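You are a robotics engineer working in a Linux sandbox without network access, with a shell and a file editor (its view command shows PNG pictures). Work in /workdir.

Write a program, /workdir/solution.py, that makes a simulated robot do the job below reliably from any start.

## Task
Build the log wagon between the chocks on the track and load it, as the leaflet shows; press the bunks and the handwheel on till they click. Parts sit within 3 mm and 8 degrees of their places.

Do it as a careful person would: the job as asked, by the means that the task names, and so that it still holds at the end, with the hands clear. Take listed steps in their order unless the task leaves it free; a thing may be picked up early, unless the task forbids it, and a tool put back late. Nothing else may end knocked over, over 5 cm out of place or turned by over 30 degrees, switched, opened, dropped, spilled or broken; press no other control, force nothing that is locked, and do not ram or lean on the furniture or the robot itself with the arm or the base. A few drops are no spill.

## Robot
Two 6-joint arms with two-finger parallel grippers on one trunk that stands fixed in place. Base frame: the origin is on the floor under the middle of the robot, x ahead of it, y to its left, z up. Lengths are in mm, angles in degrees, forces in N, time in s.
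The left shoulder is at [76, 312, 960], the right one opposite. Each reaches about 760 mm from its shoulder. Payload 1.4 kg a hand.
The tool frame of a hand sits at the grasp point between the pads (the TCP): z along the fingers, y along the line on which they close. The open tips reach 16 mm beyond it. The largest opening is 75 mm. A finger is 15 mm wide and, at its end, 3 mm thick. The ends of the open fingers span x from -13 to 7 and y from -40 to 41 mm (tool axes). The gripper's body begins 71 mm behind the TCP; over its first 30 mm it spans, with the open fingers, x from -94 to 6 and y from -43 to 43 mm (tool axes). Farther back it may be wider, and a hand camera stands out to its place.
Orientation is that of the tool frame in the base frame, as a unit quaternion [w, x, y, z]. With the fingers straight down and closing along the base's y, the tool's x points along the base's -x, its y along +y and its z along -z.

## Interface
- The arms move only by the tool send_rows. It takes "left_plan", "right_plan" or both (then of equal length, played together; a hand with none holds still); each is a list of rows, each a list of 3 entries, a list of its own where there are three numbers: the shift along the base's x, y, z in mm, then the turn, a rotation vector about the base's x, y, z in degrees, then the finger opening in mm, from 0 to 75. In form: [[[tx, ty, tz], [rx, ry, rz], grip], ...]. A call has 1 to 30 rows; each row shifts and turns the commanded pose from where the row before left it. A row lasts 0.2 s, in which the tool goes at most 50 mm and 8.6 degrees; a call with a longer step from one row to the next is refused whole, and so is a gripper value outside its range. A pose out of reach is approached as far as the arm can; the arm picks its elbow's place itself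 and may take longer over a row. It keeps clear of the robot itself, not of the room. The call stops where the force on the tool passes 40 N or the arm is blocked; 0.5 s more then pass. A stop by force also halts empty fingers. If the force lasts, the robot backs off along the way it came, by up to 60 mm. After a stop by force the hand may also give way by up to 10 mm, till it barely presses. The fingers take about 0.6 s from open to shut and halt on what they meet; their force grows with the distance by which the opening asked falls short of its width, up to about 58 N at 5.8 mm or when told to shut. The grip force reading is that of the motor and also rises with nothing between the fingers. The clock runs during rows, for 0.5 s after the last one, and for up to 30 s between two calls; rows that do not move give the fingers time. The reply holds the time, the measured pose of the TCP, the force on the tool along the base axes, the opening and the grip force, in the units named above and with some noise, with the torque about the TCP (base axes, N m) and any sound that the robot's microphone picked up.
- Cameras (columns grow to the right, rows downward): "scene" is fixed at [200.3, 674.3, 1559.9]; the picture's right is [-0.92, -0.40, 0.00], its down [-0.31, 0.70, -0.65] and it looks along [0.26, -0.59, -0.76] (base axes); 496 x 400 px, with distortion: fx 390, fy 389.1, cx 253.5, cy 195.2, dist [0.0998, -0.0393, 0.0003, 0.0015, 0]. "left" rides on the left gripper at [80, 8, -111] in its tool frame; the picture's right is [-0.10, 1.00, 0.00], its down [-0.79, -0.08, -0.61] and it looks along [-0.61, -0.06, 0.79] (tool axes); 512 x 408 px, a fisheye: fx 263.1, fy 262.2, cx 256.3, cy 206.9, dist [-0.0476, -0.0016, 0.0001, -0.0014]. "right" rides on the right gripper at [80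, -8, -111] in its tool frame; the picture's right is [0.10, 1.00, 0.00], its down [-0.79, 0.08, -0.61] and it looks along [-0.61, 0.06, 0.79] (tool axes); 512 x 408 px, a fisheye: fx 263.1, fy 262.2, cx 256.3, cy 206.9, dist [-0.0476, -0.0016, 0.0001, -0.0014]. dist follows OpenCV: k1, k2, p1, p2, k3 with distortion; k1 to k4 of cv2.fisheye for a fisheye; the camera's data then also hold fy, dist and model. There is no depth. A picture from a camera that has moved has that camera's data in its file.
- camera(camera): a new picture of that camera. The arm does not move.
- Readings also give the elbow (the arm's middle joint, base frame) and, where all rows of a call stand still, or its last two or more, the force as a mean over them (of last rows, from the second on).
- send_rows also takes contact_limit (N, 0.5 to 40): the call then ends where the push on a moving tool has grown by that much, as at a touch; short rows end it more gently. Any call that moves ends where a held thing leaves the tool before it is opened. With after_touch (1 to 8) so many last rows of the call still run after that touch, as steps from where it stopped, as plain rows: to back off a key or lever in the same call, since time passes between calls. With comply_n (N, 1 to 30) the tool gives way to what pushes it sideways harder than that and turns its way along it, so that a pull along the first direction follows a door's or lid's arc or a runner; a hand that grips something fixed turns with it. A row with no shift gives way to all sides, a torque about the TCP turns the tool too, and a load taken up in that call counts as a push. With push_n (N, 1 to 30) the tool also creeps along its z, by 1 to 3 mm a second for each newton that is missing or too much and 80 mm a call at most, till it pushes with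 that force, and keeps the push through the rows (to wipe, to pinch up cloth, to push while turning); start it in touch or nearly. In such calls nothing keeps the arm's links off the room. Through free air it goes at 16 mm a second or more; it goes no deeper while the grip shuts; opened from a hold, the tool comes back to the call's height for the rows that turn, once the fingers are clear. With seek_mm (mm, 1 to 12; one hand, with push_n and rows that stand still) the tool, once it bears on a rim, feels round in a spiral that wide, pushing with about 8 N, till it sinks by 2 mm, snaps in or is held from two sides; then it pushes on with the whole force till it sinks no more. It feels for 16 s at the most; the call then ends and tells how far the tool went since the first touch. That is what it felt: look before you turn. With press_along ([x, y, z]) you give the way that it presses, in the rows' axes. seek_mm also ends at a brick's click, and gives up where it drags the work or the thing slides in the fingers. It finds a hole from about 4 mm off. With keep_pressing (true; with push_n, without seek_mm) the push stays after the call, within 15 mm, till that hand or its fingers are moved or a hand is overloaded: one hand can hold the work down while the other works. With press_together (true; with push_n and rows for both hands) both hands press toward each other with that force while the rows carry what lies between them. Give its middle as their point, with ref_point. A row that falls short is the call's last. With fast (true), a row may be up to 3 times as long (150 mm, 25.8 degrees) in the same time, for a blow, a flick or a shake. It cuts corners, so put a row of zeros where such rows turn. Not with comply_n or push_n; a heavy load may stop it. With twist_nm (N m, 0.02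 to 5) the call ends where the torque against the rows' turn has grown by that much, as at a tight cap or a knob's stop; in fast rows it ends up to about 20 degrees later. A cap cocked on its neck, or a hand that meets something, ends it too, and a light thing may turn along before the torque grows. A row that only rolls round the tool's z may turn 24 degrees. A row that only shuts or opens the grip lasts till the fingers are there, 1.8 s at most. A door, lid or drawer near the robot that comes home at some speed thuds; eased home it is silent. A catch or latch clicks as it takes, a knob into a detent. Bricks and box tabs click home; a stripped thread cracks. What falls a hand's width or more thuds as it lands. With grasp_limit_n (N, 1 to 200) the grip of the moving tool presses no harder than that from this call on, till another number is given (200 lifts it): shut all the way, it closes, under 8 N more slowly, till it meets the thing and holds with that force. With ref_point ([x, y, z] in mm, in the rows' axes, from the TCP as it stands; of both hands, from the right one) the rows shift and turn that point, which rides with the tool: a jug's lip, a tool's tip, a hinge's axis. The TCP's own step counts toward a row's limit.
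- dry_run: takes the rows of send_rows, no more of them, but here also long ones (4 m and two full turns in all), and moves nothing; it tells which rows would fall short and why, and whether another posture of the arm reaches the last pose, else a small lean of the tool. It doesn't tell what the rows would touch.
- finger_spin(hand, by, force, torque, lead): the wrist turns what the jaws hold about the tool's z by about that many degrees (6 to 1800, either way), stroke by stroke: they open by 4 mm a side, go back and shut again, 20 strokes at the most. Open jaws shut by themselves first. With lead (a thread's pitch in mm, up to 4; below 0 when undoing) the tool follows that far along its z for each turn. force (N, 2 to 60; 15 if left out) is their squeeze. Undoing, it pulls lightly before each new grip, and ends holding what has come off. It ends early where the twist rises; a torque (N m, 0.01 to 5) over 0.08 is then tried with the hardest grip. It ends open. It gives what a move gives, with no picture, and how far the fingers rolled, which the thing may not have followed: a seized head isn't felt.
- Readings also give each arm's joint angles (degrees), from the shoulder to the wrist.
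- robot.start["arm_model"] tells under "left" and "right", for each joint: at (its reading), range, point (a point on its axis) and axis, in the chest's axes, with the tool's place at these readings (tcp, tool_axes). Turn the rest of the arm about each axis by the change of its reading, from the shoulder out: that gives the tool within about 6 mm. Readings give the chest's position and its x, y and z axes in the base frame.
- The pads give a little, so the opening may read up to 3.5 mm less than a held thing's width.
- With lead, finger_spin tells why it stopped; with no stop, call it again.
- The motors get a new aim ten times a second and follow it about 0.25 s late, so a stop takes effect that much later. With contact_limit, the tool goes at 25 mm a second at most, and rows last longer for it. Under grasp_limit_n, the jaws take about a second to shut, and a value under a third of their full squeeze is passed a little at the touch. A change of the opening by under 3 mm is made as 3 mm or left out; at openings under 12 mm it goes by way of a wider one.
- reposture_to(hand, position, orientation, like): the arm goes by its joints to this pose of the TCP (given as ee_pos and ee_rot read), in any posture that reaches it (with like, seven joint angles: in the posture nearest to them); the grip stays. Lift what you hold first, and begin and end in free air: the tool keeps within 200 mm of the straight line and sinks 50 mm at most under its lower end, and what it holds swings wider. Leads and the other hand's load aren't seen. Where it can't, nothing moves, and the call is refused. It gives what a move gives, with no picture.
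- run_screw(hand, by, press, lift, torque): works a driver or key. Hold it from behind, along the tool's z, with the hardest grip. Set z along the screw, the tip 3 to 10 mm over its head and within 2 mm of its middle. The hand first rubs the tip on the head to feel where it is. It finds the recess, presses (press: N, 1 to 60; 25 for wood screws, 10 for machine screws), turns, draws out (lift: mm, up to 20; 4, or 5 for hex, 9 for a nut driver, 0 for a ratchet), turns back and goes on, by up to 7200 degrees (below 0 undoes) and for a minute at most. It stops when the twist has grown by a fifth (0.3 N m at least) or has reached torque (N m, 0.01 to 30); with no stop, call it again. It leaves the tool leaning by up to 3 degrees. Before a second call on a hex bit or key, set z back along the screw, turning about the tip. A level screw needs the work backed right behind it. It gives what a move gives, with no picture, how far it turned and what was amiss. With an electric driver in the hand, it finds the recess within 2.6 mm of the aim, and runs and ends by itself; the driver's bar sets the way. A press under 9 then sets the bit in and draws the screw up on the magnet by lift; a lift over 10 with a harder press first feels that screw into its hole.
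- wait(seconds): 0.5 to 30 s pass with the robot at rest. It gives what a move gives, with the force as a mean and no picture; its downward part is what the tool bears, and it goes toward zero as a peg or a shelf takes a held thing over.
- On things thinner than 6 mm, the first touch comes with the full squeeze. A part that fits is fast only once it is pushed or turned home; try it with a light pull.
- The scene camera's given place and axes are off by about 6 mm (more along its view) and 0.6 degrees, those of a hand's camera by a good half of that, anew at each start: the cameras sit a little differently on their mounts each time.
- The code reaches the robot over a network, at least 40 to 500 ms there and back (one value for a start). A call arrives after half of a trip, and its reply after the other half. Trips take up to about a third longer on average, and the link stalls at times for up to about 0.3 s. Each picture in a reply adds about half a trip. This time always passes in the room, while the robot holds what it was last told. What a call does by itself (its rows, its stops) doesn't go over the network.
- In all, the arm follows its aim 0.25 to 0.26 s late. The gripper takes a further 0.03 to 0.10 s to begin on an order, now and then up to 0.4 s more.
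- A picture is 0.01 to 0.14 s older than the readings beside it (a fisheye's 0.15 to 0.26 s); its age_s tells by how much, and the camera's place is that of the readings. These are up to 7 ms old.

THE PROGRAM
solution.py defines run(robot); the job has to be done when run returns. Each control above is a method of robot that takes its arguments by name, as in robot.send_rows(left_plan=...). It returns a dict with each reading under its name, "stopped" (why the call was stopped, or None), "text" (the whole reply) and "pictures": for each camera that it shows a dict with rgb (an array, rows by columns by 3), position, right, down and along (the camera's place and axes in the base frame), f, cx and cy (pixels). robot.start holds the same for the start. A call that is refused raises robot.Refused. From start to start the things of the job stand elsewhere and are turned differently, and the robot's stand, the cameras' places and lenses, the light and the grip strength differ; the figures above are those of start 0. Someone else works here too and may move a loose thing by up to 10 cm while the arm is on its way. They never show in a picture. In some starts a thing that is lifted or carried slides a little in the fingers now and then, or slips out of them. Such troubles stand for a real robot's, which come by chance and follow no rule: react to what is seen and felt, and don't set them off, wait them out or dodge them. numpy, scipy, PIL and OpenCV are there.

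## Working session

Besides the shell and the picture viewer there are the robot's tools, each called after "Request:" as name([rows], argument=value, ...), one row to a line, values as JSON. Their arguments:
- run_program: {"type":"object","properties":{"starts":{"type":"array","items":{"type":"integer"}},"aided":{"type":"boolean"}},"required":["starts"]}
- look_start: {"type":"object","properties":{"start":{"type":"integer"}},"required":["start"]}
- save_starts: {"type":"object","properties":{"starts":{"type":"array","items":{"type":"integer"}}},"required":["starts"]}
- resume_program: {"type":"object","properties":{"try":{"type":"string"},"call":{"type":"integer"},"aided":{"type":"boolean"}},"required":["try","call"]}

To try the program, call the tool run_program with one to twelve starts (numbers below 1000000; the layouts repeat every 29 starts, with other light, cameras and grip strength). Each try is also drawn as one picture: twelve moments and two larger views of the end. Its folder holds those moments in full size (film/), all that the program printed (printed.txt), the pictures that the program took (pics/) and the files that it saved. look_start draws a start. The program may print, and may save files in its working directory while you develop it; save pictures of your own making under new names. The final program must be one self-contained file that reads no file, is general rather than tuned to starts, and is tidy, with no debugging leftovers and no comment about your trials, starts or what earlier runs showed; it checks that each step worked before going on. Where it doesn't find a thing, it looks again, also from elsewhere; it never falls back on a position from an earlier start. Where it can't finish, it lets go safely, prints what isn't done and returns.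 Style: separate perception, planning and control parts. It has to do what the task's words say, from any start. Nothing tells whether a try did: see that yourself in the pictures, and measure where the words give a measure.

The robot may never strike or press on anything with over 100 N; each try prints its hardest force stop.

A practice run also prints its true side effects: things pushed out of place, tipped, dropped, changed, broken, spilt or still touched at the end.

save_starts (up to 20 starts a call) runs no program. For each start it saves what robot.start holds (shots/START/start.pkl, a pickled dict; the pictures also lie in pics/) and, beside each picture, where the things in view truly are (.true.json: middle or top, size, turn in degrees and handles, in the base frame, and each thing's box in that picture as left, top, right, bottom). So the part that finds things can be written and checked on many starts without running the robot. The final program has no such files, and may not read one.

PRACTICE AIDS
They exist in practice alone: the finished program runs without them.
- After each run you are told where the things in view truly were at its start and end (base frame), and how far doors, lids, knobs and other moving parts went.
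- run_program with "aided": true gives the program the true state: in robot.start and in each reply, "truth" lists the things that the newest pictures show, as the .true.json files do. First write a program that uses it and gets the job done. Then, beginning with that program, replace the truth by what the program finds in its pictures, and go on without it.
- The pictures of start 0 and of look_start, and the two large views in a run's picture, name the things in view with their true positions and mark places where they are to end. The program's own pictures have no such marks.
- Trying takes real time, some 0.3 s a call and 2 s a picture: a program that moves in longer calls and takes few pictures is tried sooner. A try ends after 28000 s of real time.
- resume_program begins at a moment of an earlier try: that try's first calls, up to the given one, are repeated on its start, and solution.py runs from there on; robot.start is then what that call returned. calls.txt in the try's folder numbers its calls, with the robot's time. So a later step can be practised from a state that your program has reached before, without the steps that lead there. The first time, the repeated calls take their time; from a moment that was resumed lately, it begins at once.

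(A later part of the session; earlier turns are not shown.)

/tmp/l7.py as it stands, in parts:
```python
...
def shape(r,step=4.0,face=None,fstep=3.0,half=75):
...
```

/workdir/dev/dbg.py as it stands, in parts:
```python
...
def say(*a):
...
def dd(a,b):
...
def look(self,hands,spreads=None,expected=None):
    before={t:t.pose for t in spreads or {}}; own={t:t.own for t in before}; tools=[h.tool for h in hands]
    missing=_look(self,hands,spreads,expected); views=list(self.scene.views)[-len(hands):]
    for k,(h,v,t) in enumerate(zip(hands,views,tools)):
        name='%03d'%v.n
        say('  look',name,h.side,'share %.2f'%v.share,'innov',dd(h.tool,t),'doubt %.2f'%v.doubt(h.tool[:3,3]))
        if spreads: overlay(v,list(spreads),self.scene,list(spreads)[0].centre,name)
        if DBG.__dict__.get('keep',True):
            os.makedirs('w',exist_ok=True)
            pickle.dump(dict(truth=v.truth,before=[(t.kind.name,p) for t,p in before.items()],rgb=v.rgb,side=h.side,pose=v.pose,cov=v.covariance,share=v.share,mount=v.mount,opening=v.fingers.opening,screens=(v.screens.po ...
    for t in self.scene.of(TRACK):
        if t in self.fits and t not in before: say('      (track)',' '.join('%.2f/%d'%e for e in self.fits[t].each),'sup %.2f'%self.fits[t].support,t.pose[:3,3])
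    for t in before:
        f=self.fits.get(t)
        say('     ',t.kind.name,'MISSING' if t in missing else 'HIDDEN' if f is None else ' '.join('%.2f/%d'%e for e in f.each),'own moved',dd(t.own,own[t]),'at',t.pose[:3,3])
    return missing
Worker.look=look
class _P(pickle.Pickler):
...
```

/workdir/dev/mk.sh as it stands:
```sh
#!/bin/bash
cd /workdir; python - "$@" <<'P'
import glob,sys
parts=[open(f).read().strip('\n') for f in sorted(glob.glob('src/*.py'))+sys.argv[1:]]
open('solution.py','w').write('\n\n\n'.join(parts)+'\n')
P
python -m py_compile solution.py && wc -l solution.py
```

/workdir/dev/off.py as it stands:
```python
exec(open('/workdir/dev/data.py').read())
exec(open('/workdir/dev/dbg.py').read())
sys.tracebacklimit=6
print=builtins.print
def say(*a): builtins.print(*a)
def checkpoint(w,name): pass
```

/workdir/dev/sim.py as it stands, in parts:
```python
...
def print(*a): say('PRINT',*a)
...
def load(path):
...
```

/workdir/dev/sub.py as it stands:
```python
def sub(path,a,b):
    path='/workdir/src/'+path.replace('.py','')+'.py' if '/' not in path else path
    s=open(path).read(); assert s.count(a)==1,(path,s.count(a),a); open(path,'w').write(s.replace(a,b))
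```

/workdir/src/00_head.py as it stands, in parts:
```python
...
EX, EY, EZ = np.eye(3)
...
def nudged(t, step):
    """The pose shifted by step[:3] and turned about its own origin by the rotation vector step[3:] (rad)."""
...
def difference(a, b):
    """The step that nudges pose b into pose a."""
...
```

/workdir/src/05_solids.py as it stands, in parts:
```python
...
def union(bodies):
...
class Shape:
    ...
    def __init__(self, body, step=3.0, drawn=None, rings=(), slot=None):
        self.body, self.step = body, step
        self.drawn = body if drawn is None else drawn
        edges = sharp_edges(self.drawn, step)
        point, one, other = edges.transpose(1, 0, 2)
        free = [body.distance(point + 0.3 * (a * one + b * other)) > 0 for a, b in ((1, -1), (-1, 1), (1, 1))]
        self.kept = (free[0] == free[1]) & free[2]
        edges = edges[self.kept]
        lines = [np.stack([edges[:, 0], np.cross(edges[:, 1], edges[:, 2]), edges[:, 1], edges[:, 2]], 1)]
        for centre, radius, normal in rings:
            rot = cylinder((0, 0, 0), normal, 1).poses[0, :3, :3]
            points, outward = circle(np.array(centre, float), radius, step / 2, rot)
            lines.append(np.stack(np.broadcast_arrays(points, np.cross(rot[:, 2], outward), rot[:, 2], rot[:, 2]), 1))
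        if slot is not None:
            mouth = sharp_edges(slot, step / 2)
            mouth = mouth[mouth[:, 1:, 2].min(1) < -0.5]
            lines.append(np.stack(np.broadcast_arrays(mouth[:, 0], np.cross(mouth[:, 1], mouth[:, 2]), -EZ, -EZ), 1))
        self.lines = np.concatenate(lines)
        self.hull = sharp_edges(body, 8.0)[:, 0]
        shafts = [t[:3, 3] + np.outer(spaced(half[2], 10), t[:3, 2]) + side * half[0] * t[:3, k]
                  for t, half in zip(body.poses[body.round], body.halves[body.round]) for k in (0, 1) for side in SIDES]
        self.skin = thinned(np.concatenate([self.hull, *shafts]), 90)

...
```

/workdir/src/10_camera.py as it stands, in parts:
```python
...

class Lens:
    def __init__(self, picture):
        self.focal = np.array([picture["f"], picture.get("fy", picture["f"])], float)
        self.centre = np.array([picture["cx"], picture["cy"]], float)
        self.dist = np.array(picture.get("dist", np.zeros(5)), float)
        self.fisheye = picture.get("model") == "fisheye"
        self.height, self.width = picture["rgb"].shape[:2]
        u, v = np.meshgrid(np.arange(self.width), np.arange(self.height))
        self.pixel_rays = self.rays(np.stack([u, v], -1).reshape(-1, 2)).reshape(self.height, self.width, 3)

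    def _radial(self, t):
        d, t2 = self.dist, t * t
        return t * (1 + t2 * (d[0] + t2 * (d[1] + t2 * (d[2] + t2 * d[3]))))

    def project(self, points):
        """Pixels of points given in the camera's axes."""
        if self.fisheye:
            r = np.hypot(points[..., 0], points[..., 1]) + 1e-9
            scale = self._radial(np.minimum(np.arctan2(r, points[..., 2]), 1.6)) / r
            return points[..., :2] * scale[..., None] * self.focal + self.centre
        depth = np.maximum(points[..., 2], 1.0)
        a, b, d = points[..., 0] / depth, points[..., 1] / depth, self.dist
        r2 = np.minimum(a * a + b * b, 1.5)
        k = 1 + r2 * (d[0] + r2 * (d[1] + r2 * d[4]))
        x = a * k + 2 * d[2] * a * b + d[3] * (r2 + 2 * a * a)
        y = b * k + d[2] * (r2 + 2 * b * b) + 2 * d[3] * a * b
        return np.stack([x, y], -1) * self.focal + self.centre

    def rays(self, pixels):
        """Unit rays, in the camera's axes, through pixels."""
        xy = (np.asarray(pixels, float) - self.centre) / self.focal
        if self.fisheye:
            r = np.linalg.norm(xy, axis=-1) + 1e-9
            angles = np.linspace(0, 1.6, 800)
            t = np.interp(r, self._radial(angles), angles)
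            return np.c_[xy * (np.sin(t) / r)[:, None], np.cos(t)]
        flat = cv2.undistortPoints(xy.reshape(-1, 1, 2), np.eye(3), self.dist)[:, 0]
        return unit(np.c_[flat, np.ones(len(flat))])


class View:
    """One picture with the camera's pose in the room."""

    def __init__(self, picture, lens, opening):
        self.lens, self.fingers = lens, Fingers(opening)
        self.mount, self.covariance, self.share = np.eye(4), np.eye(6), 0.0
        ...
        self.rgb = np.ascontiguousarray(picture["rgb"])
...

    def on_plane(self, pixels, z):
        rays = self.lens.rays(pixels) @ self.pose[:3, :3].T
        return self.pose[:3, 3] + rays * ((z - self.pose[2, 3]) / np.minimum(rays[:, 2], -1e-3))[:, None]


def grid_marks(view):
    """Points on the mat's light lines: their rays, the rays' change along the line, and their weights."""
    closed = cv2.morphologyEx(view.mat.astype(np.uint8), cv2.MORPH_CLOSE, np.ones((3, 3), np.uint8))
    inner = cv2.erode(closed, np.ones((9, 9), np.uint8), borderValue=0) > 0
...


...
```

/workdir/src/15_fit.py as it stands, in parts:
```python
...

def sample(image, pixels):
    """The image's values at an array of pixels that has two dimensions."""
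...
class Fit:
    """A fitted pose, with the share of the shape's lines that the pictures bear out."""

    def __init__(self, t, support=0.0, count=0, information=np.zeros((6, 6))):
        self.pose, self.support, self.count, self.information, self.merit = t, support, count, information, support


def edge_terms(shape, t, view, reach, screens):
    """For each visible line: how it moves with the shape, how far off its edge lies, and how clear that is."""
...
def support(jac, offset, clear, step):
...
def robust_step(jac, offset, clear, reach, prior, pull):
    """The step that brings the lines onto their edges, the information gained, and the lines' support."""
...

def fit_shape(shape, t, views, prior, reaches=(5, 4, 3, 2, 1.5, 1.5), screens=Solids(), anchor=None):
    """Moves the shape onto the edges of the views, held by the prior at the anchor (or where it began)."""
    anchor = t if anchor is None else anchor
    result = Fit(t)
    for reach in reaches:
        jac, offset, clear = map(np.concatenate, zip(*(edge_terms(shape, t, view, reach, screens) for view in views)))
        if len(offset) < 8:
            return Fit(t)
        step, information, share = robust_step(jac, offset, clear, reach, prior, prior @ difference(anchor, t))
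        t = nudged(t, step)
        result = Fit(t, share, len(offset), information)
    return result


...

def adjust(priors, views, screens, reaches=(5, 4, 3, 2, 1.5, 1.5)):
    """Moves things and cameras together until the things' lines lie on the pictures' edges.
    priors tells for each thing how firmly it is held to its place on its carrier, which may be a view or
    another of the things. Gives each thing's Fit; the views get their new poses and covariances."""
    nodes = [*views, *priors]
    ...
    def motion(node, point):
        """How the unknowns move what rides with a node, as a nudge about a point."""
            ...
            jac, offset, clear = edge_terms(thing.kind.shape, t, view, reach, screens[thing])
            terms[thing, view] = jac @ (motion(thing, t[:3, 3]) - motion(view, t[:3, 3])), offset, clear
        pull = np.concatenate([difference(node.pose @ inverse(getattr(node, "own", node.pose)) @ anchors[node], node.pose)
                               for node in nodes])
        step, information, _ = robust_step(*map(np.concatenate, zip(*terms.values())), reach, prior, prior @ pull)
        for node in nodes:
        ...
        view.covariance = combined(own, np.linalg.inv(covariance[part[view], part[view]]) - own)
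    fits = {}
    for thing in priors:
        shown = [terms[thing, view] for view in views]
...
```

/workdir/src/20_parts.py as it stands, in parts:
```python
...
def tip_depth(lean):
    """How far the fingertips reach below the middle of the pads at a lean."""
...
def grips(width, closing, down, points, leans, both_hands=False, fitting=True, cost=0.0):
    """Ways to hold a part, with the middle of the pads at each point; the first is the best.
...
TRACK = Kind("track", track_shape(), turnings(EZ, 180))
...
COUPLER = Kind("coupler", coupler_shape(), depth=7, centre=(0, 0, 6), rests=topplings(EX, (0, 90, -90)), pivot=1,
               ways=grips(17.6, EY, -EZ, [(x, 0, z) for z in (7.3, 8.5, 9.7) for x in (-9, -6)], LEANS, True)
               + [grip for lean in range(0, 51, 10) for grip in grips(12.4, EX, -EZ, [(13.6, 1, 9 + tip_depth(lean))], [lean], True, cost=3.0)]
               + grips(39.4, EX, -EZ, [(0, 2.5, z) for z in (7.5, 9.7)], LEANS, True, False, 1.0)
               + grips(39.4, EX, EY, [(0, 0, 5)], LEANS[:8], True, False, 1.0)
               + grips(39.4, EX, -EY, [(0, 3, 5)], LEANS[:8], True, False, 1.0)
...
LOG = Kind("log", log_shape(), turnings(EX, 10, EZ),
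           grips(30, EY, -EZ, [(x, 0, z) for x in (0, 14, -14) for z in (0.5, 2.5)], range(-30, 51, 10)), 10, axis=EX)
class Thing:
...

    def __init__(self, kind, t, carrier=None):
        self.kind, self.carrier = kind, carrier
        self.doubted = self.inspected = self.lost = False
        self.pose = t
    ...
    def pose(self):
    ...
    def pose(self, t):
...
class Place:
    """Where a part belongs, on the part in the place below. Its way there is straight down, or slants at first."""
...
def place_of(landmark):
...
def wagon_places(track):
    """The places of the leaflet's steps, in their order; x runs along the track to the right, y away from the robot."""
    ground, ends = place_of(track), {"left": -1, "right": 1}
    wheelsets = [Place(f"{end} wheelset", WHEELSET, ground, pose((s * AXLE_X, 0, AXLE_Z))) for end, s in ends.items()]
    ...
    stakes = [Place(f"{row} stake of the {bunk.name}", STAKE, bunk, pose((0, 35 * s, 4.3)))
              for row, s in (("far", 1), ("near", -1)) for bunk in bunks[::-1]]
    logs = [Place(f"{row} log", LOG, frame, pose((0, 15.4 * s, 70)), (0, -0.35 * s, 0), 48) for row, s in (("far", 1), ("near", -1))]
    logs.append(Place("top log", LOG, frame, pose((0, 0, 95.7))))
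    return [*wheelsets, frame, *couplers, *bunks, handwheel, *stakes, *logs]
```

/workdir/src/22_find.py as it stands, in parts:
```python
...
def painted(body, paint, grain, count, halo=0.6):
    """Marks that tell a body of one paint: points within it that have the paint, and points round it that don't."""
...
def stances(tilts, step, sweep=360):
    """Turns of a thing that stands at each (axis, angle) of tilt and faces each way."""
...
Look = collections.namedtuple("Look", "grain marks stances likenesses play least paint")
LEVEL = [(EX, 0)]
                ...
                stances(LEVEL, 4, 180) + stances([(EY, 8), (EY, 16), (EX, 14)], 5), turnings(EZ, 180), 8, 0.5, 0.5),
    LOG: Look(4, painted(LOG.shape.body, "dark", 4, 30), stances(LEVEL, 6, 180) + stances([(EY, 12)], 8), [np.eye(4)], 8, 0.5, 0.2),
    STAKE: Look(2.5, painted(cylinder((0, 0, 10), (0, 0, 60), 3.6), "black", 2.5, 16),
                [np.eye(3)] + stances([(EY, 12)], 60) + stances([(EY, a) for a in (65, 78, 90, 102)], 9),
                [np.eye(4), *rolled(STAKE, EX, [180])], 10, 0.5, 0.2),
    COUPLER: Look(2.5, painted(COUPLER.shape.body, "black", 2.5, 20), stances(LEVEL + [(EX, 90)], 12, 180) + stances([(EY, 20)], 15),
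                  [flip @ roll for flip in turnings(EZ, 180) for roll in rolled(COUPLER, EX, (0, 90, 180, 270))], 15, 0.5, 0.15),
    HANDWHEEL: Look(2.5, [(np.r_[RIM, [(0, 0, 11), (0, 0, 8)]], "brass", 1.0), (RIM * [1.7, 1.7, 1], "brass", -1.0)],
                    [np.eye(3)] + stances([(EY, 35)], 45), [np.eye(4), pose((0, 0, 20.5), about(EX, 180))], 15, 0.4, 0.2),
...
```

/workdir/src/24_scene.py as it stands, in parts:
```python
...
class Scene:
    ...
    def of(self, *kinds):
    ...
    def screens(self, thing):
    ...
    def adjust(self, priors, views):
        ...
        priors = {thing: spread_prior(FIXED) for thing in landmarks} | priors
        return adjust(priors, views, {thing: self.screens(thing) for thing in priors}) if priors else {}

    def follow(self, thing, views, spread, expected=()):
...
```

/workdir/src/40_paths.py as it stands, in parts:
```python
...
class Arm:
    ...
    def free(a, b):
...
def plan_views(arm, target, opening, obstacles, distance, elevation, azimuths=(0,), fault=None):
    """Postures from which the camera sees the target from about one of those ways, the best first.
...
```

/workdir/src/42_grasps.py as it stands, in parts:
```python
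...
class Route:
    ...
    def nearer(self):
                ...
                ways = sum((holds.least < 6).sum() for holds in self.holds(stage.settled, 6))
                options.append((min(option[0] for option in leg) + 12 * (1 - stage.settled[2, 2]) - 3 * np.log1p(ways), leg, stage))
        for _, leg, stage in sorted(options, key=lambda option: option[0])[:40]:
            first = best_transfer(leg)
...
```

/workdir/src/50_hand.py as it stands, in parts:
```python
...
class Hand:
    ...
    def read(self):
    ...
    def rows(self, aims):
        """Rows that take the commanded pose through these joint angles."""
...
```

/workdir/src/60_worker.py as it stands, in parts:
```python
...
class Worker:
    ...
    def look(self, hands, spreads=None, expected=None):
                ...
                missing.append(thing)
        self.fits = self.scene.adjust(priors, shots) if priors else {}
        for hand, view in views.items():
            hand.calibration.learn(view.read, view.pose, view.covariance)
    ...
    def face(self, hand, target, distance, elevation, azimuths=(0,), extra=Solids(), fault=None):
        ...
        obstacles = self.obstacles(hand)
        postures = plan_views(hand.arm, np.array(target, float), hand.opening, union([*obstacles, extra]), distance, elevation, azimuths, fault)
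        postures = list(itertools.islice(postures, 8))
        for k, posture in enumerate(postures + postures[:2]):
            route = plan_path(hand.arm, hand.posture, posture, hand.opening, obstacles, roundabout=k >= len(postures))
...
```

```bash
cd /workdir && cat > /tmp/c1.py <<'P'
exec(open('/workdir/dev/sub.py').read())
sub('05_solids','''        self.kept = (free[0] == free[1]) & free[2]
        edges = edges[self.kept]
''','''        edges = edges[(free[0] == free[1]) & free[2]]
''')
s=open('/workdir/src/10_camera.py').read()
a=s.index('class Lens:'); b=s.index('class View:')
s=s[:a]+'''class Lens:
    """The fisheye of a hand's camera."""

    def __init__(self, picture):
        self.focal = np.array([picture["f"], picture["fy"]], float)
        self.centre = np.array([picture["cx"], picture["cy"]], float)
        self.dist = np.array(picture["dist"], float)
        self.height, self.width = picture["rgb"].shape[:2]
        u, v = np.meshgrid(np.arange(self.width), np.arange(self.height))
        self.pixel_rays = self.rays(np.stack([u, v], -1).reshape(-1, 2)).reshape(self.height, self.width, 3)

    def _radial(self, t):
        d, t2 = self.dist, t * t
        return t * (1 + t2 * (d[0] + t2 * (d[1] + t2 * (d[2] + t2 * d[3]))))

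    def project(self, points):
        """Pixels of points given in the camera's axes."""
        r = np.hypot(points[..., 0], points[..., 1]) + 1e-9
        scale = self._radial(np.minimum(np.arctan2(r, points[..., 2]), 1.6)) / r
        return points[..., :2] * scale[..., None] * self.focal + self.centre

    def rays(self, pixels):
        """Unit rays, in the camera's axes, through pixels."""
        xy = (np.asarray(pixels, float) - self.centre) / self.focal
        r = np.linalg.norm(xy, axis=-1) + 1e-9
        angles = np.linspace(0, 1.6, 800)
        t = np.interp(r, self._radial(angles), angles)
        return np.c_[xy * (np.sin(t) / r)[:, None], np.cos(t)]


'''+s[b:]
a=s.index('\n    def on_plane'); b=s.index('\n\ndef grid_marks')
s=s[:a]+s[b:]
open('/workdir/src/10_camera.py','w').write(s)
sub('15_fit','''    def __init__(self, t, support=0.0, count=0, information=np.zeros((6, 6))):
        self.pose, self.support, self.count, self.information, self.merit = t, support, count, information, support
''','''    def __init__(self, t, share=0.0):
        self.pose, self.support, self.merit = t, share, share
''')
sub('15_fit','''def fit_shape(shape, t, views, prior, reaches=(5, 4, 3, 2, 1.5, 1.5), screens''','''def fit_shape(shape, t, views, prior, reaches=REACHES, screens''')
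sub('15_fit','''    anchor = t if anchor is None else anchor
    result = Fit(t)
''','''    anchor, share = t if anchor is None else anchor, 0.0
''')
sub('15_fit','''        step, information, share = robust_step(jac, offset, clear, reach, prior, prior @ difference(anchor, t))
        t = nudged(t, step)
        result = Fit(t, share, len(offset), information)
    return result
''','''        step, _, share = robust_step(jac, offset, clear, reach, prior, prior @ difference(anchor, t))
        t = nudged(t, step)
    return Fit(t, share)
''')
sub('15_fit','def adjust(priors, views, screens, reaches=(5, 4, 3, 2, 1.5, 1.5)):','def adjust(priors, views, screens):')
sub('15_fit',"another of the things. Gives each thing's Fit; the views get their new poses and covariances.","another of the things. The views get their new poses and covariances.")
s=open('/workdir/src/15_fit.py').read()
s=s[:s.index('    fits = {}\n')]
s=s.replace('''    for reach in reaches:
        terms = {}
''','''    for reach in REACHES:
        terms = []
''').replace("terms[thing, view] = jac @ (motion(thing, t[:3, 3]) - motion(view, t[:3, 3])), offset, clear","terms.append((jac @ (motion(thing, t[:3, 3]) - motion(view, t[:3, 3])), offset, clear))").replace("zip(*terms.values())","zip(*terms)")
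s=s.replace('''def sample(image, pixels):''','''REACHES = (5, 4, 3, 2, 1.5, 1.5)


def sample(image, pixels):''')
open('/workdir/src/15_fit.py','w').write(s)
sub('24_scene','''        return adjust(priors, views, {thing: self.screens(thing) for thing in priors}) if priors else {}
''','''        if priors:
            adjust(priors, views, {thing: self.screens(thing) for thing in priors})
''')
sub('60_worker','''        self.fits = self.scene.adjust(priors, shots) if priors else {}
''','''        if priors:
            self.scene.adjust(priors, shots)
''')
sub('60_worker','''        postures = plan_views(hand.arm, np.array(target, float), hand.opening, union([*obstacles, extra]), distance, elevation, azimuths, fault)
''','''        postures = plan_views(hand.arm, np.array(target, float), hand.opening, union([*obstacles, extra]),
                              distance, elevation, azimuths, fault)
''')
sub('20_parts','''               + [grip for lean in range(0, 51, 10) for grip in grips(12.4, EX, -EZ, [(13.6, 1, 9 + tip_depth(lean))], [lean], True, cost=3.0)]
''','''               + [grip for lean in range(0, 51, 10)
                  for grip in grips(12.4, EX, -EZ, [(13.6, 1, 9 + tip_depth(lean))], [lean], True, cost=3.0)]
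''')
sub('20_parts','''    logs = [Place(f"{row} log", LOG, frame, pose((0, 15.4 * s, 70)), (0, -0.35 * s, 0), 48) for row, s in (("far", 1), ("near", -1))]
''','''    logs = [Place(f"{row} log", LOG, frame, pose((0, 15.4 * s, 70)), (0, -0.35 * s, 0), 48) for row, s in rows.items()]
''')
sub('20_parts','''              for row, s in (("far", 1), ("near", -1)) for bunk in bunks[::-1]]''','''              for row, s in rows.items() for bunk in bunks[::-1]]''')
sub('20_parts','''    ground, ends = place_of(track), {"left": -1, "right": 1}''','''    ground, ends, rows = place_of(track), {"left": -1, "right": 1}, {"far": 1, "near": -1}''')
sub('20_parts','''    def __init__(self, kind, t, carrier=None):
        self.kind, self.carrier = kind, carrier
''','''    def __init__(self, kind, t):
        self.kind, self.carrier = kind, None
''')
sub('22_find','''    LOG: Look(4, painted(LOG.shape.body, "dark", 4, 30), stances(LEVEL, 6, 180) + stances([(EY, 12)], 8), [np.eye(4)], 8, 0.5, 0.2),''','''    LOG: Look(4, painted(LOG.shape.body, "dark", 4, 30), stances(LEVEL, 6, 180) + stances([(EY, 12)], 8),
              [np.eye(4)], 8, 0.5, 0.2),''')
sub('22_find','''    COUPLER: Look(2.5, painted(COUPLER.shape.body, "black", 2.5, 20), stances(LEVEL + [(EX, 90)], 12, 180) + stances([(EY, 20)], 15),
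''','''    COUPLER: Look(2.5, painted(COUPLER.shape.body, "black", 2.5, 20),
                  stances(LEVEL + [(EX, 90)], 12, 180) + stances([(EY, 20)], 15),
''')
sub('42_grasps','''                options.append((min(option[0] for option in leg) + 12 * (1 - stage.settled[2, 2]) - 3 * np.log1p(ways), leg, stage))
''','''                cost = min(option[0] for option in leg) + 12 * (1 - stage.settled[2, 2]) - 3 * np.log1p(ways)
                options.append((cost, leg, stage))
''')
P
python3 /tmp/c1.py && python3 dev/unused.py; grep -n "Thing(" src/*.py dev/sim.py dev/topsim.py | cut -c1-150; grep -ln "\.fits\|\.each\|on_plane" dev/*.py | tr '\n' ' '; python3 - <<'P'
import pickle
p=pickle.load(open('/workdir/runs/065_start86/lens.pkl','rb'))
print({k:[x for x in v if x!='rgb'] for k,v in p.items()})
P
```

```text
never loaded: ['__add__', '__len__', '_']
outline unused args ['eye'] locals []
default never overridden Fingers hide margin
default never overridden None painted halo
default never overridden None edging count
default never overridden None best_views count
default never overridden Scene free_spots count
long lines []
Counter({110: 100, 120: 52, 130: 2})
src/61_search.py:91:        found = [Thing(kind, t) for t in self.seek(kind, count, corners, hints)]
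src/70_job.py:178:        self.scene.things.append(Thing(place.kind, found))
dev/cols.py dev/dbg.py dev/sol_040.py {'scene': ['position', 'right', 'down', 'along', 'f', 'cx', 'cy', 'fy', 'dist', 'model', 'age_s'], 'right': ['position', 'right', 'down', 'along', 'f', 'cx', 'cy', 'fy', 'dist', 'model', 'age_s'], 'left': ['position', 'right', 'down', 'along', 'f', 'cx', 'cy', 'fy', 'dist', 'model', 'age_s']}
```

```bash
cd /workdir && cat src/30_arm.py src/40_paths.py src/43_pushes.py | cut -c1-135
```

```text
# ======================================================================================================
# The arms' geometry, and how their true poses differ from their readings
# ======================================================================================================

JOINTS = [0, 1, 3, 4, 5, 6]


def read_pose(reading, side):
    w, x, y, z = reading[side + "_ee_rot"]
    return pose(reading[side + "_ee_pos"], Rotation.from_quat([x, y, z, w]).as_matrix())


class Kinematics:
    """Six joints: one upright, three parallel, and two that cross in the wrist."""

    def __init__(self, start, side):
        model = start["arm_model"][side]
        chest = pose(start["chest position"], np.array(start["chest axes"]).T)
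        self.rest = np.array(model["at"])[JOINTS]
        self.limits = np.array(model["range"])[JOINTS]
        self.points = apply(chest, np.array(model["point"])[JOINTS])
        self.axes = unit(np.array(model["axis"])[JOINTS] @ chest[:3, :3].T)
        self.tool = chest @ pose(model["tcp"], np.array(model["tool_axes"]).T)
        self.tool[:3, :3] = Rotation.from_matrix(self.tool[:3, :3]).as_matrix()
        self.wrist = self.points[5] + self.axes[5] * ((self.points[4] - self.points[5]) @ self.axes[5])
        self.plane = np.cross(self.axes[0], self.axes[1]) + 1j * self.axes[0]
        self.links = np.diff(self.points[1:4] @ self.plane)
        self.straight = self.rest[2] + np.degrees(np.angle(self.links[0] / self.links[1]))

    def chain(self, q):
        """Tool poses, and the joints' points and axes, for an array of joint angles."""
        q = np.radians(np.asarray(q, float) - self.rest)
        t = np.broadcast_to(np.eye(4), q.shape[:-1] + (4, 4))
        points, axes = [], []
        for k in range(6):
            points.append(t[..., :3, :3] @ self.points[k] + t[..., :3, 3])
            axes.append(t[..., :3, :3] @ self.axes[k])
            step = np.zeros(t.shape) + np.eye(4)
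            step[..., :3, :3] = turns(self.axes[k], q[..., k])
            step[..., :3, 3] = self.points[k] - step[..., :3, :3] @ self.points[k]
            t = t @ step
        return t @ self.tool, np.stack(points, -2), np.stack(axes, -2)

    def forward(self, q):
        return self.chain(q)[0]

    def solve(self, t):
        """Joint angles, elbow up, for an array of tool poses; the elbow is straight where one is too far."""
        def angle(axis, a, b):
            return np.arctan2(np.cross(a, b) @ axis, (a * b).sum(-1) - (a @ axis) * (b @ axis))

        up, normal, bend, roll = self.axes[[0, 1, 4, 5]]
        move = np.asarray(t) @ inverse(self.tool)
        wrist = move[..., :3, :3] @ self.wrist + move[..., :3, 3] - self.points[0]
        swing = angle(up, self.wrist - self.points[0], wrist)
        back = turns(up, -swing)
        wrist, rot = (back @ wrist[..., None])[..., 0] + self.points[0], back @ move[..., :3, :3]
        rest = angle(bend, normal, roll)
        flex = np.sign(rest) * np.arccos(np.clip(rot @ roll @ normal, -1, 1)) - rest
        pitch = angle(normal, turns(bend, flex) @ roll, rot @ roll)
        twist = angle(roll, bend, turns(bend, -flex) @ turns(normal, -pitch) @ rot @ bend)
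        target = (wrist - turns(normal, pitch) @ (self.wrist - self.points[3]) - self.points[1]) @ self.plane
        a, b = self.links
        cosine = (np.abs(target) ** 2 - abs(a) ** 2 - abs(b) ** 2) / (2 * abs(a * b))
        elbow = np.angle(a / b) + np.arccos(np.clip(cosine, -1, 1))
        shoulder = np.angle(target / (a + b * np.exp(1j * elbow)))
        change = np.stack([swing, shoulder, elbow, pitch - shoulder - elbow, flex, twist], -1)
        middle = self.limits.mean(1)
        return middle + wrapped(self.rest + np.degrees(change) - middle)

    def within(self, q):
        """The angles, kept inside the joints' limits and away from a straight elbow, where the arm is unsteady."""
        low, high = self.limits.T
        return np.clip(q, np.maximum(low + 0.5, [-999, -999, self.straight + 19, -999, -999, -999]), high - 0.5)

    def spare(self, q):
        """Degrees left to the nearest joint limit; a nearly straight elbow counts as one."""
        low = np.maximum(self.limits[:, 0], [-180, -180, self.straight + 26, -180, 20, -180])
        high = np.minimum(self.limits[:, 1], [180, 180, 180, 180, 160, 180])
        return np.minimum(q - low, high - q).min(-1)


class Calibration:
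    """Learns, picture by picture, where an arm's camera truly is when the motors give a reading.

    The state holds the joints' offsets, their sag under gravity, the offset of the mat's coordinates,
    an error of the camera's mount, and a remainder that holds only near the present posture."""

    MASSES = (1.5, 1.0, 0.5, 0.4, 0.7)
    REMAINDER = np.r_[[1.0] * 3, np.radians([0.3] * 3)]
    ORIGIN = slice(12, 15)

    def __init__(self, kinematics):
        self.kinematics, self.mount, self.posture = kinematics, np.eye(4), None
        self.state = np.r_[np.zeros(6), 0, 0.03, 0.08, 0.4, 0.6, 0, np.zeros(15)]
        spread = np.r_[0.5, 0.6, 0.45, 2.5, 2.2, 2.6, 0.01, 0.05, 0.07, 0.35, 0.9, 0.6, 20, 20, 2,
                       [0.5] * 3, np.radians([0.5] * 3), self.REMAINDER]
        self.covariance = np.diag(spread ** 2)

    @property
    def begun(self):
        return self.posture is not None

    def _gravity(self, tool, points, axes):
        centres = [*(points[1:4] + points[2:5]) / 2, points[5], apply(tool, (-45, 0, -90))]
        return np.array([sum(axes[j] @ np.cross(centres[k] - points[j], -9.81e-3 * self.MASSES[k] * EZ)
                             for k in range(max(j - 1, 0), 5)) for j in range(6)])

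    def _near(self, q):
        return np.exp(-(np.linalg.norm(q - self.posture) / 45) ** 2) if self.begun else 1.0

    def _predict(self, read):
        """The camera's pose at a reading of the tool's pose, and its derivative by the state."""
        q = self.kinematics.solve(read)
        plain = self.kinematics.chain(q)
        load = self._gravity(*plain)
        tool, points, axes = self.kinematics.chain(q + self.state[:6] + self.state[6:12] * load)
        camera = tool @ inverse(plain[0]) @ read @ self.mount @ nudged(np.eye(4), self.state[15:21])
        joints = np.radians(np.c_[np.cross(axes, camera[:3, 3] - points), axes].T)
        jacobian = np.c_[joints, joints * load, np.eye(6, 3), np.kron(np.eye(2), camera[:3, :3]), np.eye(6)]
        return nudged(shifted(camera, self.state[self.ORIGIN]), self._near(q) * self.state[21:]), jacobian

    def share_origin(self, other):
        """Takes over what the other arm has learnt of the mat's coordinates."""
        k = self.ORIGIN
        self.state[k], self.covariance[k, k] = other.state[k], other.covariance[k, k] + np.eye(3)

    def tool(self, read):
        return self._predict(read)[0] @ inverse(self.mount)

    def reading_for(self, tool):
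        read = tool
        for _ in range(3):
            read = read @ inverse(self.tool(read)) @ tool
        return read

    def expect(self, read):
        """The camera's pose at this reading, with its covariance."""
        q = self.kinematics.solve(read)
        kept = 0.95 * self._near(q)
        self.state[21:] *= kept / 0.95
        self.covariance[21:] *= kept
        self.covariance[:, 21:] *= kept
        self.covariance[21:, 21:] += np.diag((1 - kept ** 2) * self.REMAINDER ** 2)
        self.posture = q
        camera, jacobian = self._predict(read)
        return camera, jacobian @ self.covariance @ jacobian.T

    def learn(self, read, camera, covariance):
        """Takes in the camera's pose and its covariance, as they are once a picture has been fitted."""
        state, spread = self.state.copy(), self.covariance
        for _ in range(3):
            expected, jacobian = self._predict(read)
            before = jacobian @ spread @ jacobian.T
            gain = spread @ jacobian.T @ np.linalg.inv(before)
            self.state = state + gain @ (difference(camera, expected) + jacobian @ (self.state - state))
        values, vectors = np.linalg.eigh(before - covariance)
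        self.covariance = spread - gain @ (vectors * np.maximum(values, 0)) @ vectors.T @ gain.T
# ======================================================================================================
# Planning: room for the arm
# ======================================================================================================

DOWN = np.diag([-1.0, 1.0, -1.0])
ARMS_APART = 26.0
PARKED = np.array([-28.0, 5, 104, 60, 90, 0])
PLINTH = box((-200, 166), both_ways(440), (0, 908))


def finger_spheres():
    """Rows of (x, distance from the pad's plane, z, radius, margin) that fill a finger."""
    rows, z = [], Fingers.Z[-1] - 1.2
    while z > Fingers.Z[0]:
        radius = np.interp(z, Fingers.Z, Fingers.THICK) / 2
        front, back = Fingers.FRONT - radius, np.interp(z, Fingers.Z, Fingers.BACK) + radius
        margin = np.interp(z, (-40, 8), (2.5, 0.5))
        rows += [(x, radius, z, radius, margin) for x in np.linspace(back, front, int((front - back) / radius / 2) + 2)]
        z -= 1.7 * radius
    return np.array(rows)


FINGER_SPHERES = finger_spheres()


class Arm:
    """An arm as the planner sees it: true joint angles, in the mat's coordinates."""

    def __init__(self, start, side):
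        self.side = side
        self.kinematics = Kinematics(start, side)
        self.calibration = Calibration(self.kinematics)

    @property
    def origin(self):
        return self.calibration.state[Calibration.ORIGIN]

    @property
    def mount(self):
        return self.calibration.mount

    @property
    def base(self):
        return self.kinematics.points[0] + self.origin

    def solve(self, tools):
        return self.kinematics.solve(pose(-self.origin) @ tools)

    def forward(self, q):
        return pose(self.origin) @ self.kinematics.forward(q)

    def spare(self, q):
        return self.kinematics.spare(q - self.calibration.state[:6] * [0, 0, 0, 1, 1, 1])

    def spheres(self, q, opening):
        """Spheres that fill the arm at an array of postures: centres, radii, and the margins they want."""
        tool, points, axes = self.kinematics.chain(q)
        fingers = [FINGER_SPHERES * [1, side, 1, 1, 1] + [0, side * opening / 2, 0, 0, 0] for side in SIDES]
        lens = self.mount[:3, 3]
        body = [(x, y, -80, 13, 2) for x in np.linspace(-82, -6, 4) for y in np.linspace(-34, 34, 5)]
        body += [(-44, 0, z, 33, 4) for z in (-110, -135, -160)] + [(-80, 0, -102, 20, 3)]
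        body += [(*p, 6, 3) for p in np.linspace((-5, 0, -125), lens - 12 * self.mount[:3, 2], 7)[:-1]]
        body += [(*lens - 12 * self.mount[:3, 2], 17, 2)]
        hand = np.concatenate([*fingers, body])
        centres = hand[:, :3] @ tool[..., :3, :3].swapaxes(-1, -2) + tool[..., None, :3, 3]
        links = [points[..., a, :] + share * (points[..., a + 1, :] - points[..., a, :])
                 for a in (1, 2) for share in np.linspace(0.2, 1, 5)]
        links += [points[..., 4, :], points[..., 4, :] - 30 * axes[..., 4, :]]
        return (np.concatenate([centres, np.stack(links, -2)], -2) + self.origin,
                np.r_[hand[:, 3], [44] * 10, 36, 36], np.r_[hand[:, 4], [8] * 12])

    def solids(self, q, opening):
        """The arm as an obstacle for the other one."""
        tool, points, axes = self.kinematics.chain(q)
        hand = union([Fingers(opening).body, box((-95, 8), both_ways(max(opening / 2 + 26, 47)), (-95, -60)),
                      cylinder((-44, 0, -90), (-44, 0, -200), 34),
                      box((-20, 104), self.mount[1, 3] + np.array([-16, 16]), (-138, -100))])
        links = [cylinder(points[k] - 40 * unit(points[k + 1] - points[k]),
                          points[k + 1] + 40 * unit(points[k + 1] - points[k]), 45) for k in (1, 2)]
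        links.append(cylinder(points[4] + 30 * axes[4], points[4] - 70 * axes[4], 36))
        return (hand.at(tool) + union(links)).at(pose(self.origin))

    def own_room(self, q):
        """Room between the hand and the robot's plinth and upper arm, which the robot judges by its readings."""
        tool, points, axes = self.kinematics.chain(q - self.calibration.state[:6])
        hand = np.array([(-44, 0, -110, 37), (-44, 0, -160, 37), (-80, 0, -102, 23), (0, 0, -20, 45), (0, 0, -70, 40),
                         (-82, -32, -80, 15), (-82, 32, -80, 15), (*self.mount[:3, 3] - 12 * self.mount[:3, 2], 19)])
        centres = hand[:, :3] @ tool[:, :3, :3].swapaxes(1, 2) + tool[:, None, :3, 3]
        centres = np.concatenate([centres, points[:, 3:5], (points[:, 4] - 30 * axes[:, 4])[:, None]], 1)
        shoulder, link = points[:, 1:2], points[:, 2:3] - points[:, 1:2]
        along = np.clip(((centres - shoulder) * link).sum(2) / (link * link).sum(2), -0.2, 1)
        to_link = np.linalg.norm(centres - shoulder - along[..., None] * link, axis=2) - 58
        to_plinth = PLINTH.distance(centres.reshape(-1, 3)).reshape(centres.shape[:2])
        return (np.minimum(to_link, to_plinth) - np.r_[hand[:, 3], 52, 44, 44]).min(1)

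    def clearances(self, q, opening, groups, load=None):
        """Room (mm) beyond the margins at a list of postures: a row for the robot itself, and one for each group of solids.

        load is points in the tool's axes."""
        centres, radii, margins = self.spheres(q, opening)
        need, own = radii + margins, self.own_room(q)
        rooms = np.full((len(groups), len(q)), 30.0)
        if load is not None:
            tools = self.forward(q)
            centres = np.concatenate([centres, load @ tools[:, :3, :3].swapaxes(1, 2) + tools[:, None, :3, 3]], 1)
            need = np.r_[need, np.zeros(len(load))]
        low, high = centres.min(0), centres.max(0)
        for batch, (room, solids) in itertools.product(np.array_split(np.argsort(need), 4), zip(rooms, groups)):
            a, b = low[batch].min(0), high[batch].max(0)
            near = solids.near((a + b) / 2, np.linalg.norm(b - a) / 2 + need[batch].max() + 30)
            distance = near.distance(centres[:, batch].reshape(-1, 3)).reshape(len(q), -1)
            np.minimum(room, (distance - need[batch]).min(1), out=room)
        return np.r_[[np.where(own < 0, own, 30.0)], rooms]

    def clearance(self, q, opening, obstacles, load=None):
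        return self.clearances(q, opening, [obstacles], load).min(0)


def plan_path(arm, start, goal, opening, groups, load=None, roundabout=True):
    """Postures that lead from start to goal with room to spare, or None.

    Near its ends the way may come as close to each group of obstacles as those ends do."""
    ends, sway = np.array([start, goal]), np.array([1, 1, 0.7, 0.5, 0.5, 0.4])
    end_rooms = arm.clearances(ends, opening, groups, load)[:, None]
    end_tools = arm.forward(ends)

    def roomy(q):
        away = np.linalg.norm(arm.forward(q)[:, None, :3, 3] - end_tools[:, :3, 3], axis=2)
        need = np.minimum((np.minimum(end_rooms, 0.5 * end_rooms) - 0.5 + 0.15 * away).min(2), 14)
        return (arm.clearances(q, opening, groups, load) >= need).all(0)

    def free(a, b):
        q = np.linspace(a, b, int(np.abs((b - a) * sway).max() / 1.5) + 2)
        return all(roomy(part).all() for part in (q[::5], q))

    if free(start, goal):
        return [goal]
    lifts = np.pad([(-4, -2, 4), (-9, 0, 4), (-16, 5, 4), (-25, 16, 0), (-38, 32, 0), (-55, 50, 0)], ((0, 0), (1, 2)))
    nodes = np.concatenate([*ends[:, None] + lifts, *(arm.solve(pose(height * EZ) @ end_tools) for height in (25, 60, 120))])
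    scatter = np.random.default_rng(0).normal(size=(160, 6)) * np.linspace(4, 22, 160)[:, None] / sway
    for vias in (nodes, np.r_[nodes, np.resize(np.r_[ends, ends, nodes[4:8]], scatter.shape) + scatter])[:1 + roundabout]:
        vias = vias[(arm.spare(vias) > -3) & (vias[:, 2] < 150)]
        route = shortest_route(np.concatenate([ends, vias[roomy(vias)] if len(vias) else vias]), sway, free)
        if route is not None:
            return route
    return None


def shortest_route(nodes, scale, free):
    """The nodes after the first on the shortest free way to the second, or None; legs are judged only when needed."""
    lengths = np.linalg.norm((nodes[:, None] - nodes) * scale, axis=2) + 3
    judged = {}
    for _ in range(300):
        before = csgraph.dijkstra(lengths, indices=1, return_predecessors=True)[1]
        if before[0] < 0:
            break
        route = [0]
        while route[-1] != 1:
            route.append(before[route[-1]])
        for a, b in zip(route, route[1:]):
            if (a, b) not in judged:
                judged[a, b] = judged[b, a] = free(nodes[a], nodes[b])
            if not judged[a, b]:
                lengths[a, b] = lengths[b, a] = 0
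                break
        else:
            return list(nodes[route[1:]])
    return None


def parked(arm, room):
    """A posture in which the arm is folded up and swung as far aside as the room allows."""
    postures = PARKED + np.outer(np.arange(0, 41, 5), np.eye(6)[0])
    return postures[np.argmax(arm.clearance(postures, 75, room) > 12)]


def plan_views(arm, target, opening, obstacles, distance, elevation, azimuths=(0,), fault=None):
    """Postures from which the camera sees the target from about one of those ways, the best first.

    Azimuth 0 is from the shoulder. fault tells what else speaks against a place of the camera."""
    bearing = np.degrees(np.arctan2(*(target - arm.base)[1::-1]))
    tools, costs = [], []
    asides = sorted({azimuth + aside for azimuth in azimuths for aside in (0, -20, 20, -40, 40)})
    slopes = [slope for slope in elevation - np.array([0, 10, 20, 32, -10, -20]) if 14 < slope < 86]
    for far, slope, aside in itertools.product((1.0, 1.17, 1.33, 1.5, 1.9, 2.4), slopes, asides):
        heading = about(EZ, bearing + aside)
        eye = target - far * distance * heading @ about(EY, slope) @ EX
        cost = 6 * (far - 1) + ((slope - elevation) / 16) ** 2 + (np.abs(aside - np.array(azimuths)).min() / 35) ** 2
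        cost += fault(eye) if fault else 0
        for off in (12, 22, 32):
            rot = heading @ about(EY, slope - off - np.degrees(np.arcsin(arm.mount[2, 2]))) @ DOWN
            tools.append(pose(eye - rot @ arm.mount[:3, 3], rot))
            costs.append(cost + ((off - 22) / 16) ** 2)
    q = arm.solve(np.array(tools))
    order = np.argsort(costs + (np.maximum(q[:, 0] - 45, 0) / 12) ** 2)
    order = order[(arm.spare(q[order]) > 8) & (q[order, 2] < 140)]
    for batch in np.array_split(order, len(order) // 12 + 1) if len(order) else ():
        yield from q[batch[(arm.clearance(q[batch], opening, obstacles) > 12) & (arm.own_room(q[batch]) > 8)]]
# ======================================================================================================
# Planning: steadying the wagon with the shut fingertips
# ======================================================================================================

TIP_CORNERS = np.array([(x, y, 16.0) for x in (-4.5, 6.5) for y in (-2.4, 2.4)])
Touch = collections.namedtuple("Touch", "cost arm tool tip")


def touches(arm, point, yaws, leans, rolls, corners=TIP_CORNERS):
    """Ways to stand the lowest of some corners of the tool on a point, the most upright and least stretched first."""
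    bearing = np.degrees(np.arctan2(*(point - arm.base)[1::-1]))
    yaw, lean, roll = np.radians(np.array(list(itertools.product(bearing + np.array(yaws), leans, rolls))).T)
    tools = np.tile(np.eye(4), (len(yaw), 1, 1))
    tools[:, :3, :3] = turns(EZ, yaw) @ turns(EY, -lean) @ DOWN @ turns(EZ, roll)
    heights = tools[:, 2, :3] @ corners.T
    weights = np.exp(heights.min(1, keepdims=True) - heights)
    tips = weights / weights.sum(1, keepdims=True) @ corners
    tools[:, :3, 3] = point - np.einsum("nij,nj->ni", tools[:, :3, :3], tips)
    q = arm.solve(tools)
    spare = arm.spare(q)
    costs = (lean / 0.45) ** 2 + (np.maximum(16 - spare, 0) / 9) ** 2 + (np.maximum(q[:, 0] - 45, 0) / 12) ** 2
    return [Touch(costs[k], arm, tools[k], tips[k]) for k in np.argsort(costs) if spare[k] > -3 and q[k, 0] < 67]


def first_roomy(options, obstacles, shifts, need, opening=0.0, load=None):
    """The first of the touches that has room with its tool at each of these shifts, or None."""
    for first in range(0, len(options), 60):
        left = options[first:first + 60]
        for shift in shifts:
            if left:
                arm = left[0].arm
                q = arm.solve(pose(shift) @ np.array([touch.tool for touch in left]))
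                fine = (arm.clearance(q, opening, obstacles, load) > need) & (arm.spare(q) > -4)
                left = list(itertools.compress(left, fine))
        if left:
            return left[0]
    return None


def plan_touch(arm, point, obstacles):
    """How the shut fingertips can bear straight down on a point; or None."""
    options = touches(arm, point, range(-180, 180, 30), range(0, 51, 10), range(-180, 180, 20))
    return first_roomy(options, obstacles, np.outer((4, 12, HOVER), EZ), 2)


def top_of(solids, point):
    """The highest point of the solids over a point, or None."""
    points = point + np.outer(np.arange(45, -10, -0.5), EZ)
    return next(iter(points[solids.distance(points) < 0]), None)


def plan_snapping(arm, other, place, scene):
    """How one arm holds the part in a place, and how the other's fingertips bear on the wagon's other half; or None."""
    part, solids = place.part, scene.solids()
    ways = [grip for grip in part.kind.grips if grip.fitting]
    holds = Holds(arm, part.kind, Site(part.pose, scene.room + solids, 5), ways, leeway=1.0)
    spots = apply(place.below.part.pose, [(-np.sign(place.own[0, 3]) * x, 0, DECK_Z) for x in (AXLE_X, 22)])
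    for hold in sorted(filter(None, map(holds.best, range(len(ways)))), key=lambda hold: hold.cost + hold.grip.cost)[:6]:
        pressing = union(arm.solids(arm.solve(shifted(hold.tool, height * EZ)), hold.opening) for height in (0, HOVER))
        for spot in spots:
            touch = plan_touch(other, top_of(solids, spot), scene.room + solids + pressing.grown(ARMS_APART))
            if touch:
                return hold, touch
    return None
```

```bash
cd /workdir && python3 - <<'P'
s=open('dev/dbg.py').read()
a=s.index("    for t in self.scene.of(TRACK):\n        if t in self.fits"); b=s.index("    return missing\nWorker.look")
s=s[:a]+'''    for t in before:
        each=[edge_terms(t.kind.shape,t.pose,v,1.5,self.scene.screens(t)) for v in views]
        say('     ',t.kind.name,'MISSING' if t in missing else '',' '.join('%.2f/%d'%(support(*e,np.zeros(6)),len(e[1])) for e in each),'own moved',dd(t.own,own[t]),'at',t.pose[:3,3])
'''+s[b:]
open('dev/dbg.py','w').write(s)
P
dev/mk.sh dev/dbg.py; cat dev/sim.py | head -60 | cut -c1-200; cat /tmp/cps.txt | head -40 | tr '\n' ' '
```

```text
3283 solution.py
# offline dry run of the job with perfect hands:  python dev/sim.py RUNDIR/cp.pkl [v]
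exec(open('/workdir/dev/off.py').read())
VERB='v' in sys.argv[2:]
LINES=[]
def say(*a):
    s=' '.join(str(x) for x in a)
    if VERB or s.startswith(('PLAN','PRINT','!!')) or 'PLAN squeeze' in s: builtins.print(s[:190],flush=True)
def print(*a): say('PRINT',*a)
def put(hand,q):
    t=hand.kinematics.forward(q); r=hand.link.reading
    r[hand.side+'_ee_pos']=t[:3,3]; x,y,z,w_=Rotation.from_matrix(t[:3,:3]).as_quat(); r[hand.side+'_ee_rot']=[w_,x,y,z]
    hand.last_joints=np.array(q); hand.aim=np.array(q); DBG.n+=1
def follow(self,path,learn=True):
    sp=self.kinematics.spare(np.array(path)).min()
    if sp<-5: say('!! spare %.1f'%sp,self.side)
    put(self,path[-1])
Hand.follow=follow
def glide(self,point,goal,pace=1,push=4):
    self.line(shifted(self.tool,goal-apply(self.tool,point))); return 0.
Hand.glide=glide
def bear(self,point,force):
    if force:
        tool,points,axes=self.kinematics.chain(self.motors); q=self.motors-30*self.GIVE*np.cross(axes,apply(tool,point)-points)[:,2]/1000
        if np.abs(self.kinematics.within(q)-q).max()>1: say('!! strain clipped',self.side,(q-self.kinematics.within(q)).round())
        self.link.clicks+=1
Hand.bear=bear; Hand.feel_in=lambda s:None
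def set_opening(self,opening):
    self.asked_opening=float(opening); self.link.reading[self.side+'_opening']=opening if opening else getattr(DBG,'width',0); DBG.width=0; return self.opening
Hand.set_opening=set_opening
_take=Worker.grasp
def take(self,hand,thing,hold,*a):
    hand.set_opening(hold.opening); so=hand.set_opening
    def s2(o,force=None):
        if o==0: DBG.width=hold.grip.width-1.5
        return so(o)
    hand.set_opening=s2
    try: return _take(self,hand,thing,hold,*a)
    finally: del hand.set_opening
Worker.grasp=take
Worker.look=lambda s,*a,**k: []
_face=Worker.face
def face(self,hand,*a,**k):
    r=_face(self,hand,*a,**k)
    if not r: say('!! no view for',hand.side)
    return r
Worker.face=face
_plan_path=plan_path
def plan_path(*a,**k):
    t0=time.process_time(); r=_plan_path(*a,**k)
    if time.process_time()-t0>4: say('!! slow path %.0fs'%(time.process_time()-t0),r is not None)
    return r
Job.work_on=_work_on
RNG=np.random.default_rng(int(os.environ.get('SEED',0)))
def look(self,hands,spreads=None,expected=None):
    for t,sp in (spreads or {}).items():
        if sp is PUSHED: t.pose=nudged(t.pose,np.r_[RNG.normal(size=2)*2,0,0,0,RNG.normal()*0.2])
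    return []
Worker.look=look
def search(self,kind,lost=None):
    if lost is None: raise SystemExit('LACKS '+kind.name)
runs/059_start29/cp_0064.pkl runs/040_start1/cp_0056.pkl runs/045_start2/cp_0055.pkl runs/059_start32/cp_0056.pkl runs/040_start4/cp_0057.pkl runs/040_start5/cp_0056.pkl runs/040_start6/cp_0055.pkl runs/059_start36/cp_0055.pkl runs/059_start37/cp_0062.pkl runs/059_start38/cp_0056.pkl runs/059_start39/cp_0070.pkl runs/059_start40/cp_0064.pkl runs/059_start41/cp_0056.pkl runs/040_start13/cp_0056.pkl runs/059_start43/cp_0055.pkl runs/059_start44/cp_0055.pkl runs/065_start74/cp_0058.pkl runs/065_start75/cp_0058.pkl runs/065_start76/cp_0058.pkl runs/065_start77/cp_0058.pkl runs/065_start78/cp_0058.pkl runs/065_start79/cp_0057.pkl runs/065_start80/cp_0057.pkl runs/065_start81/cp_0058.pkl runs/059_start53/cp_0055.pkl runs/065_start83/cp_0058.pkl runs/065_start84/cp_0065.pkl runs/065_start85/cp_0057.pkl runs/065_start86/cp_0065.pkl 
```

```bash
cd /workdir && python3 - <<'P'
import pickle,types
src=open('solution.py').read()
g={}; exec(compile(src,'s','exec'),g)
p=pickle.load(open('runs/065_start86/lens.pkl','rb'))
L=g['Lens'](p['left']); v=g['View'](p['left'],L,75); print(L.project(L.rays([[10,20],[300,200]])), g['measure_mount'].__name__)
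P
rm -rf runs/059_*/w runs/04*/w runs/05[0-8]*/w; df -h . | tail -1
```

```text
[[ 10.  20.]
 [300. 200.]] measure_mount
/dev/vda        252G   20G   62G  24% /
```

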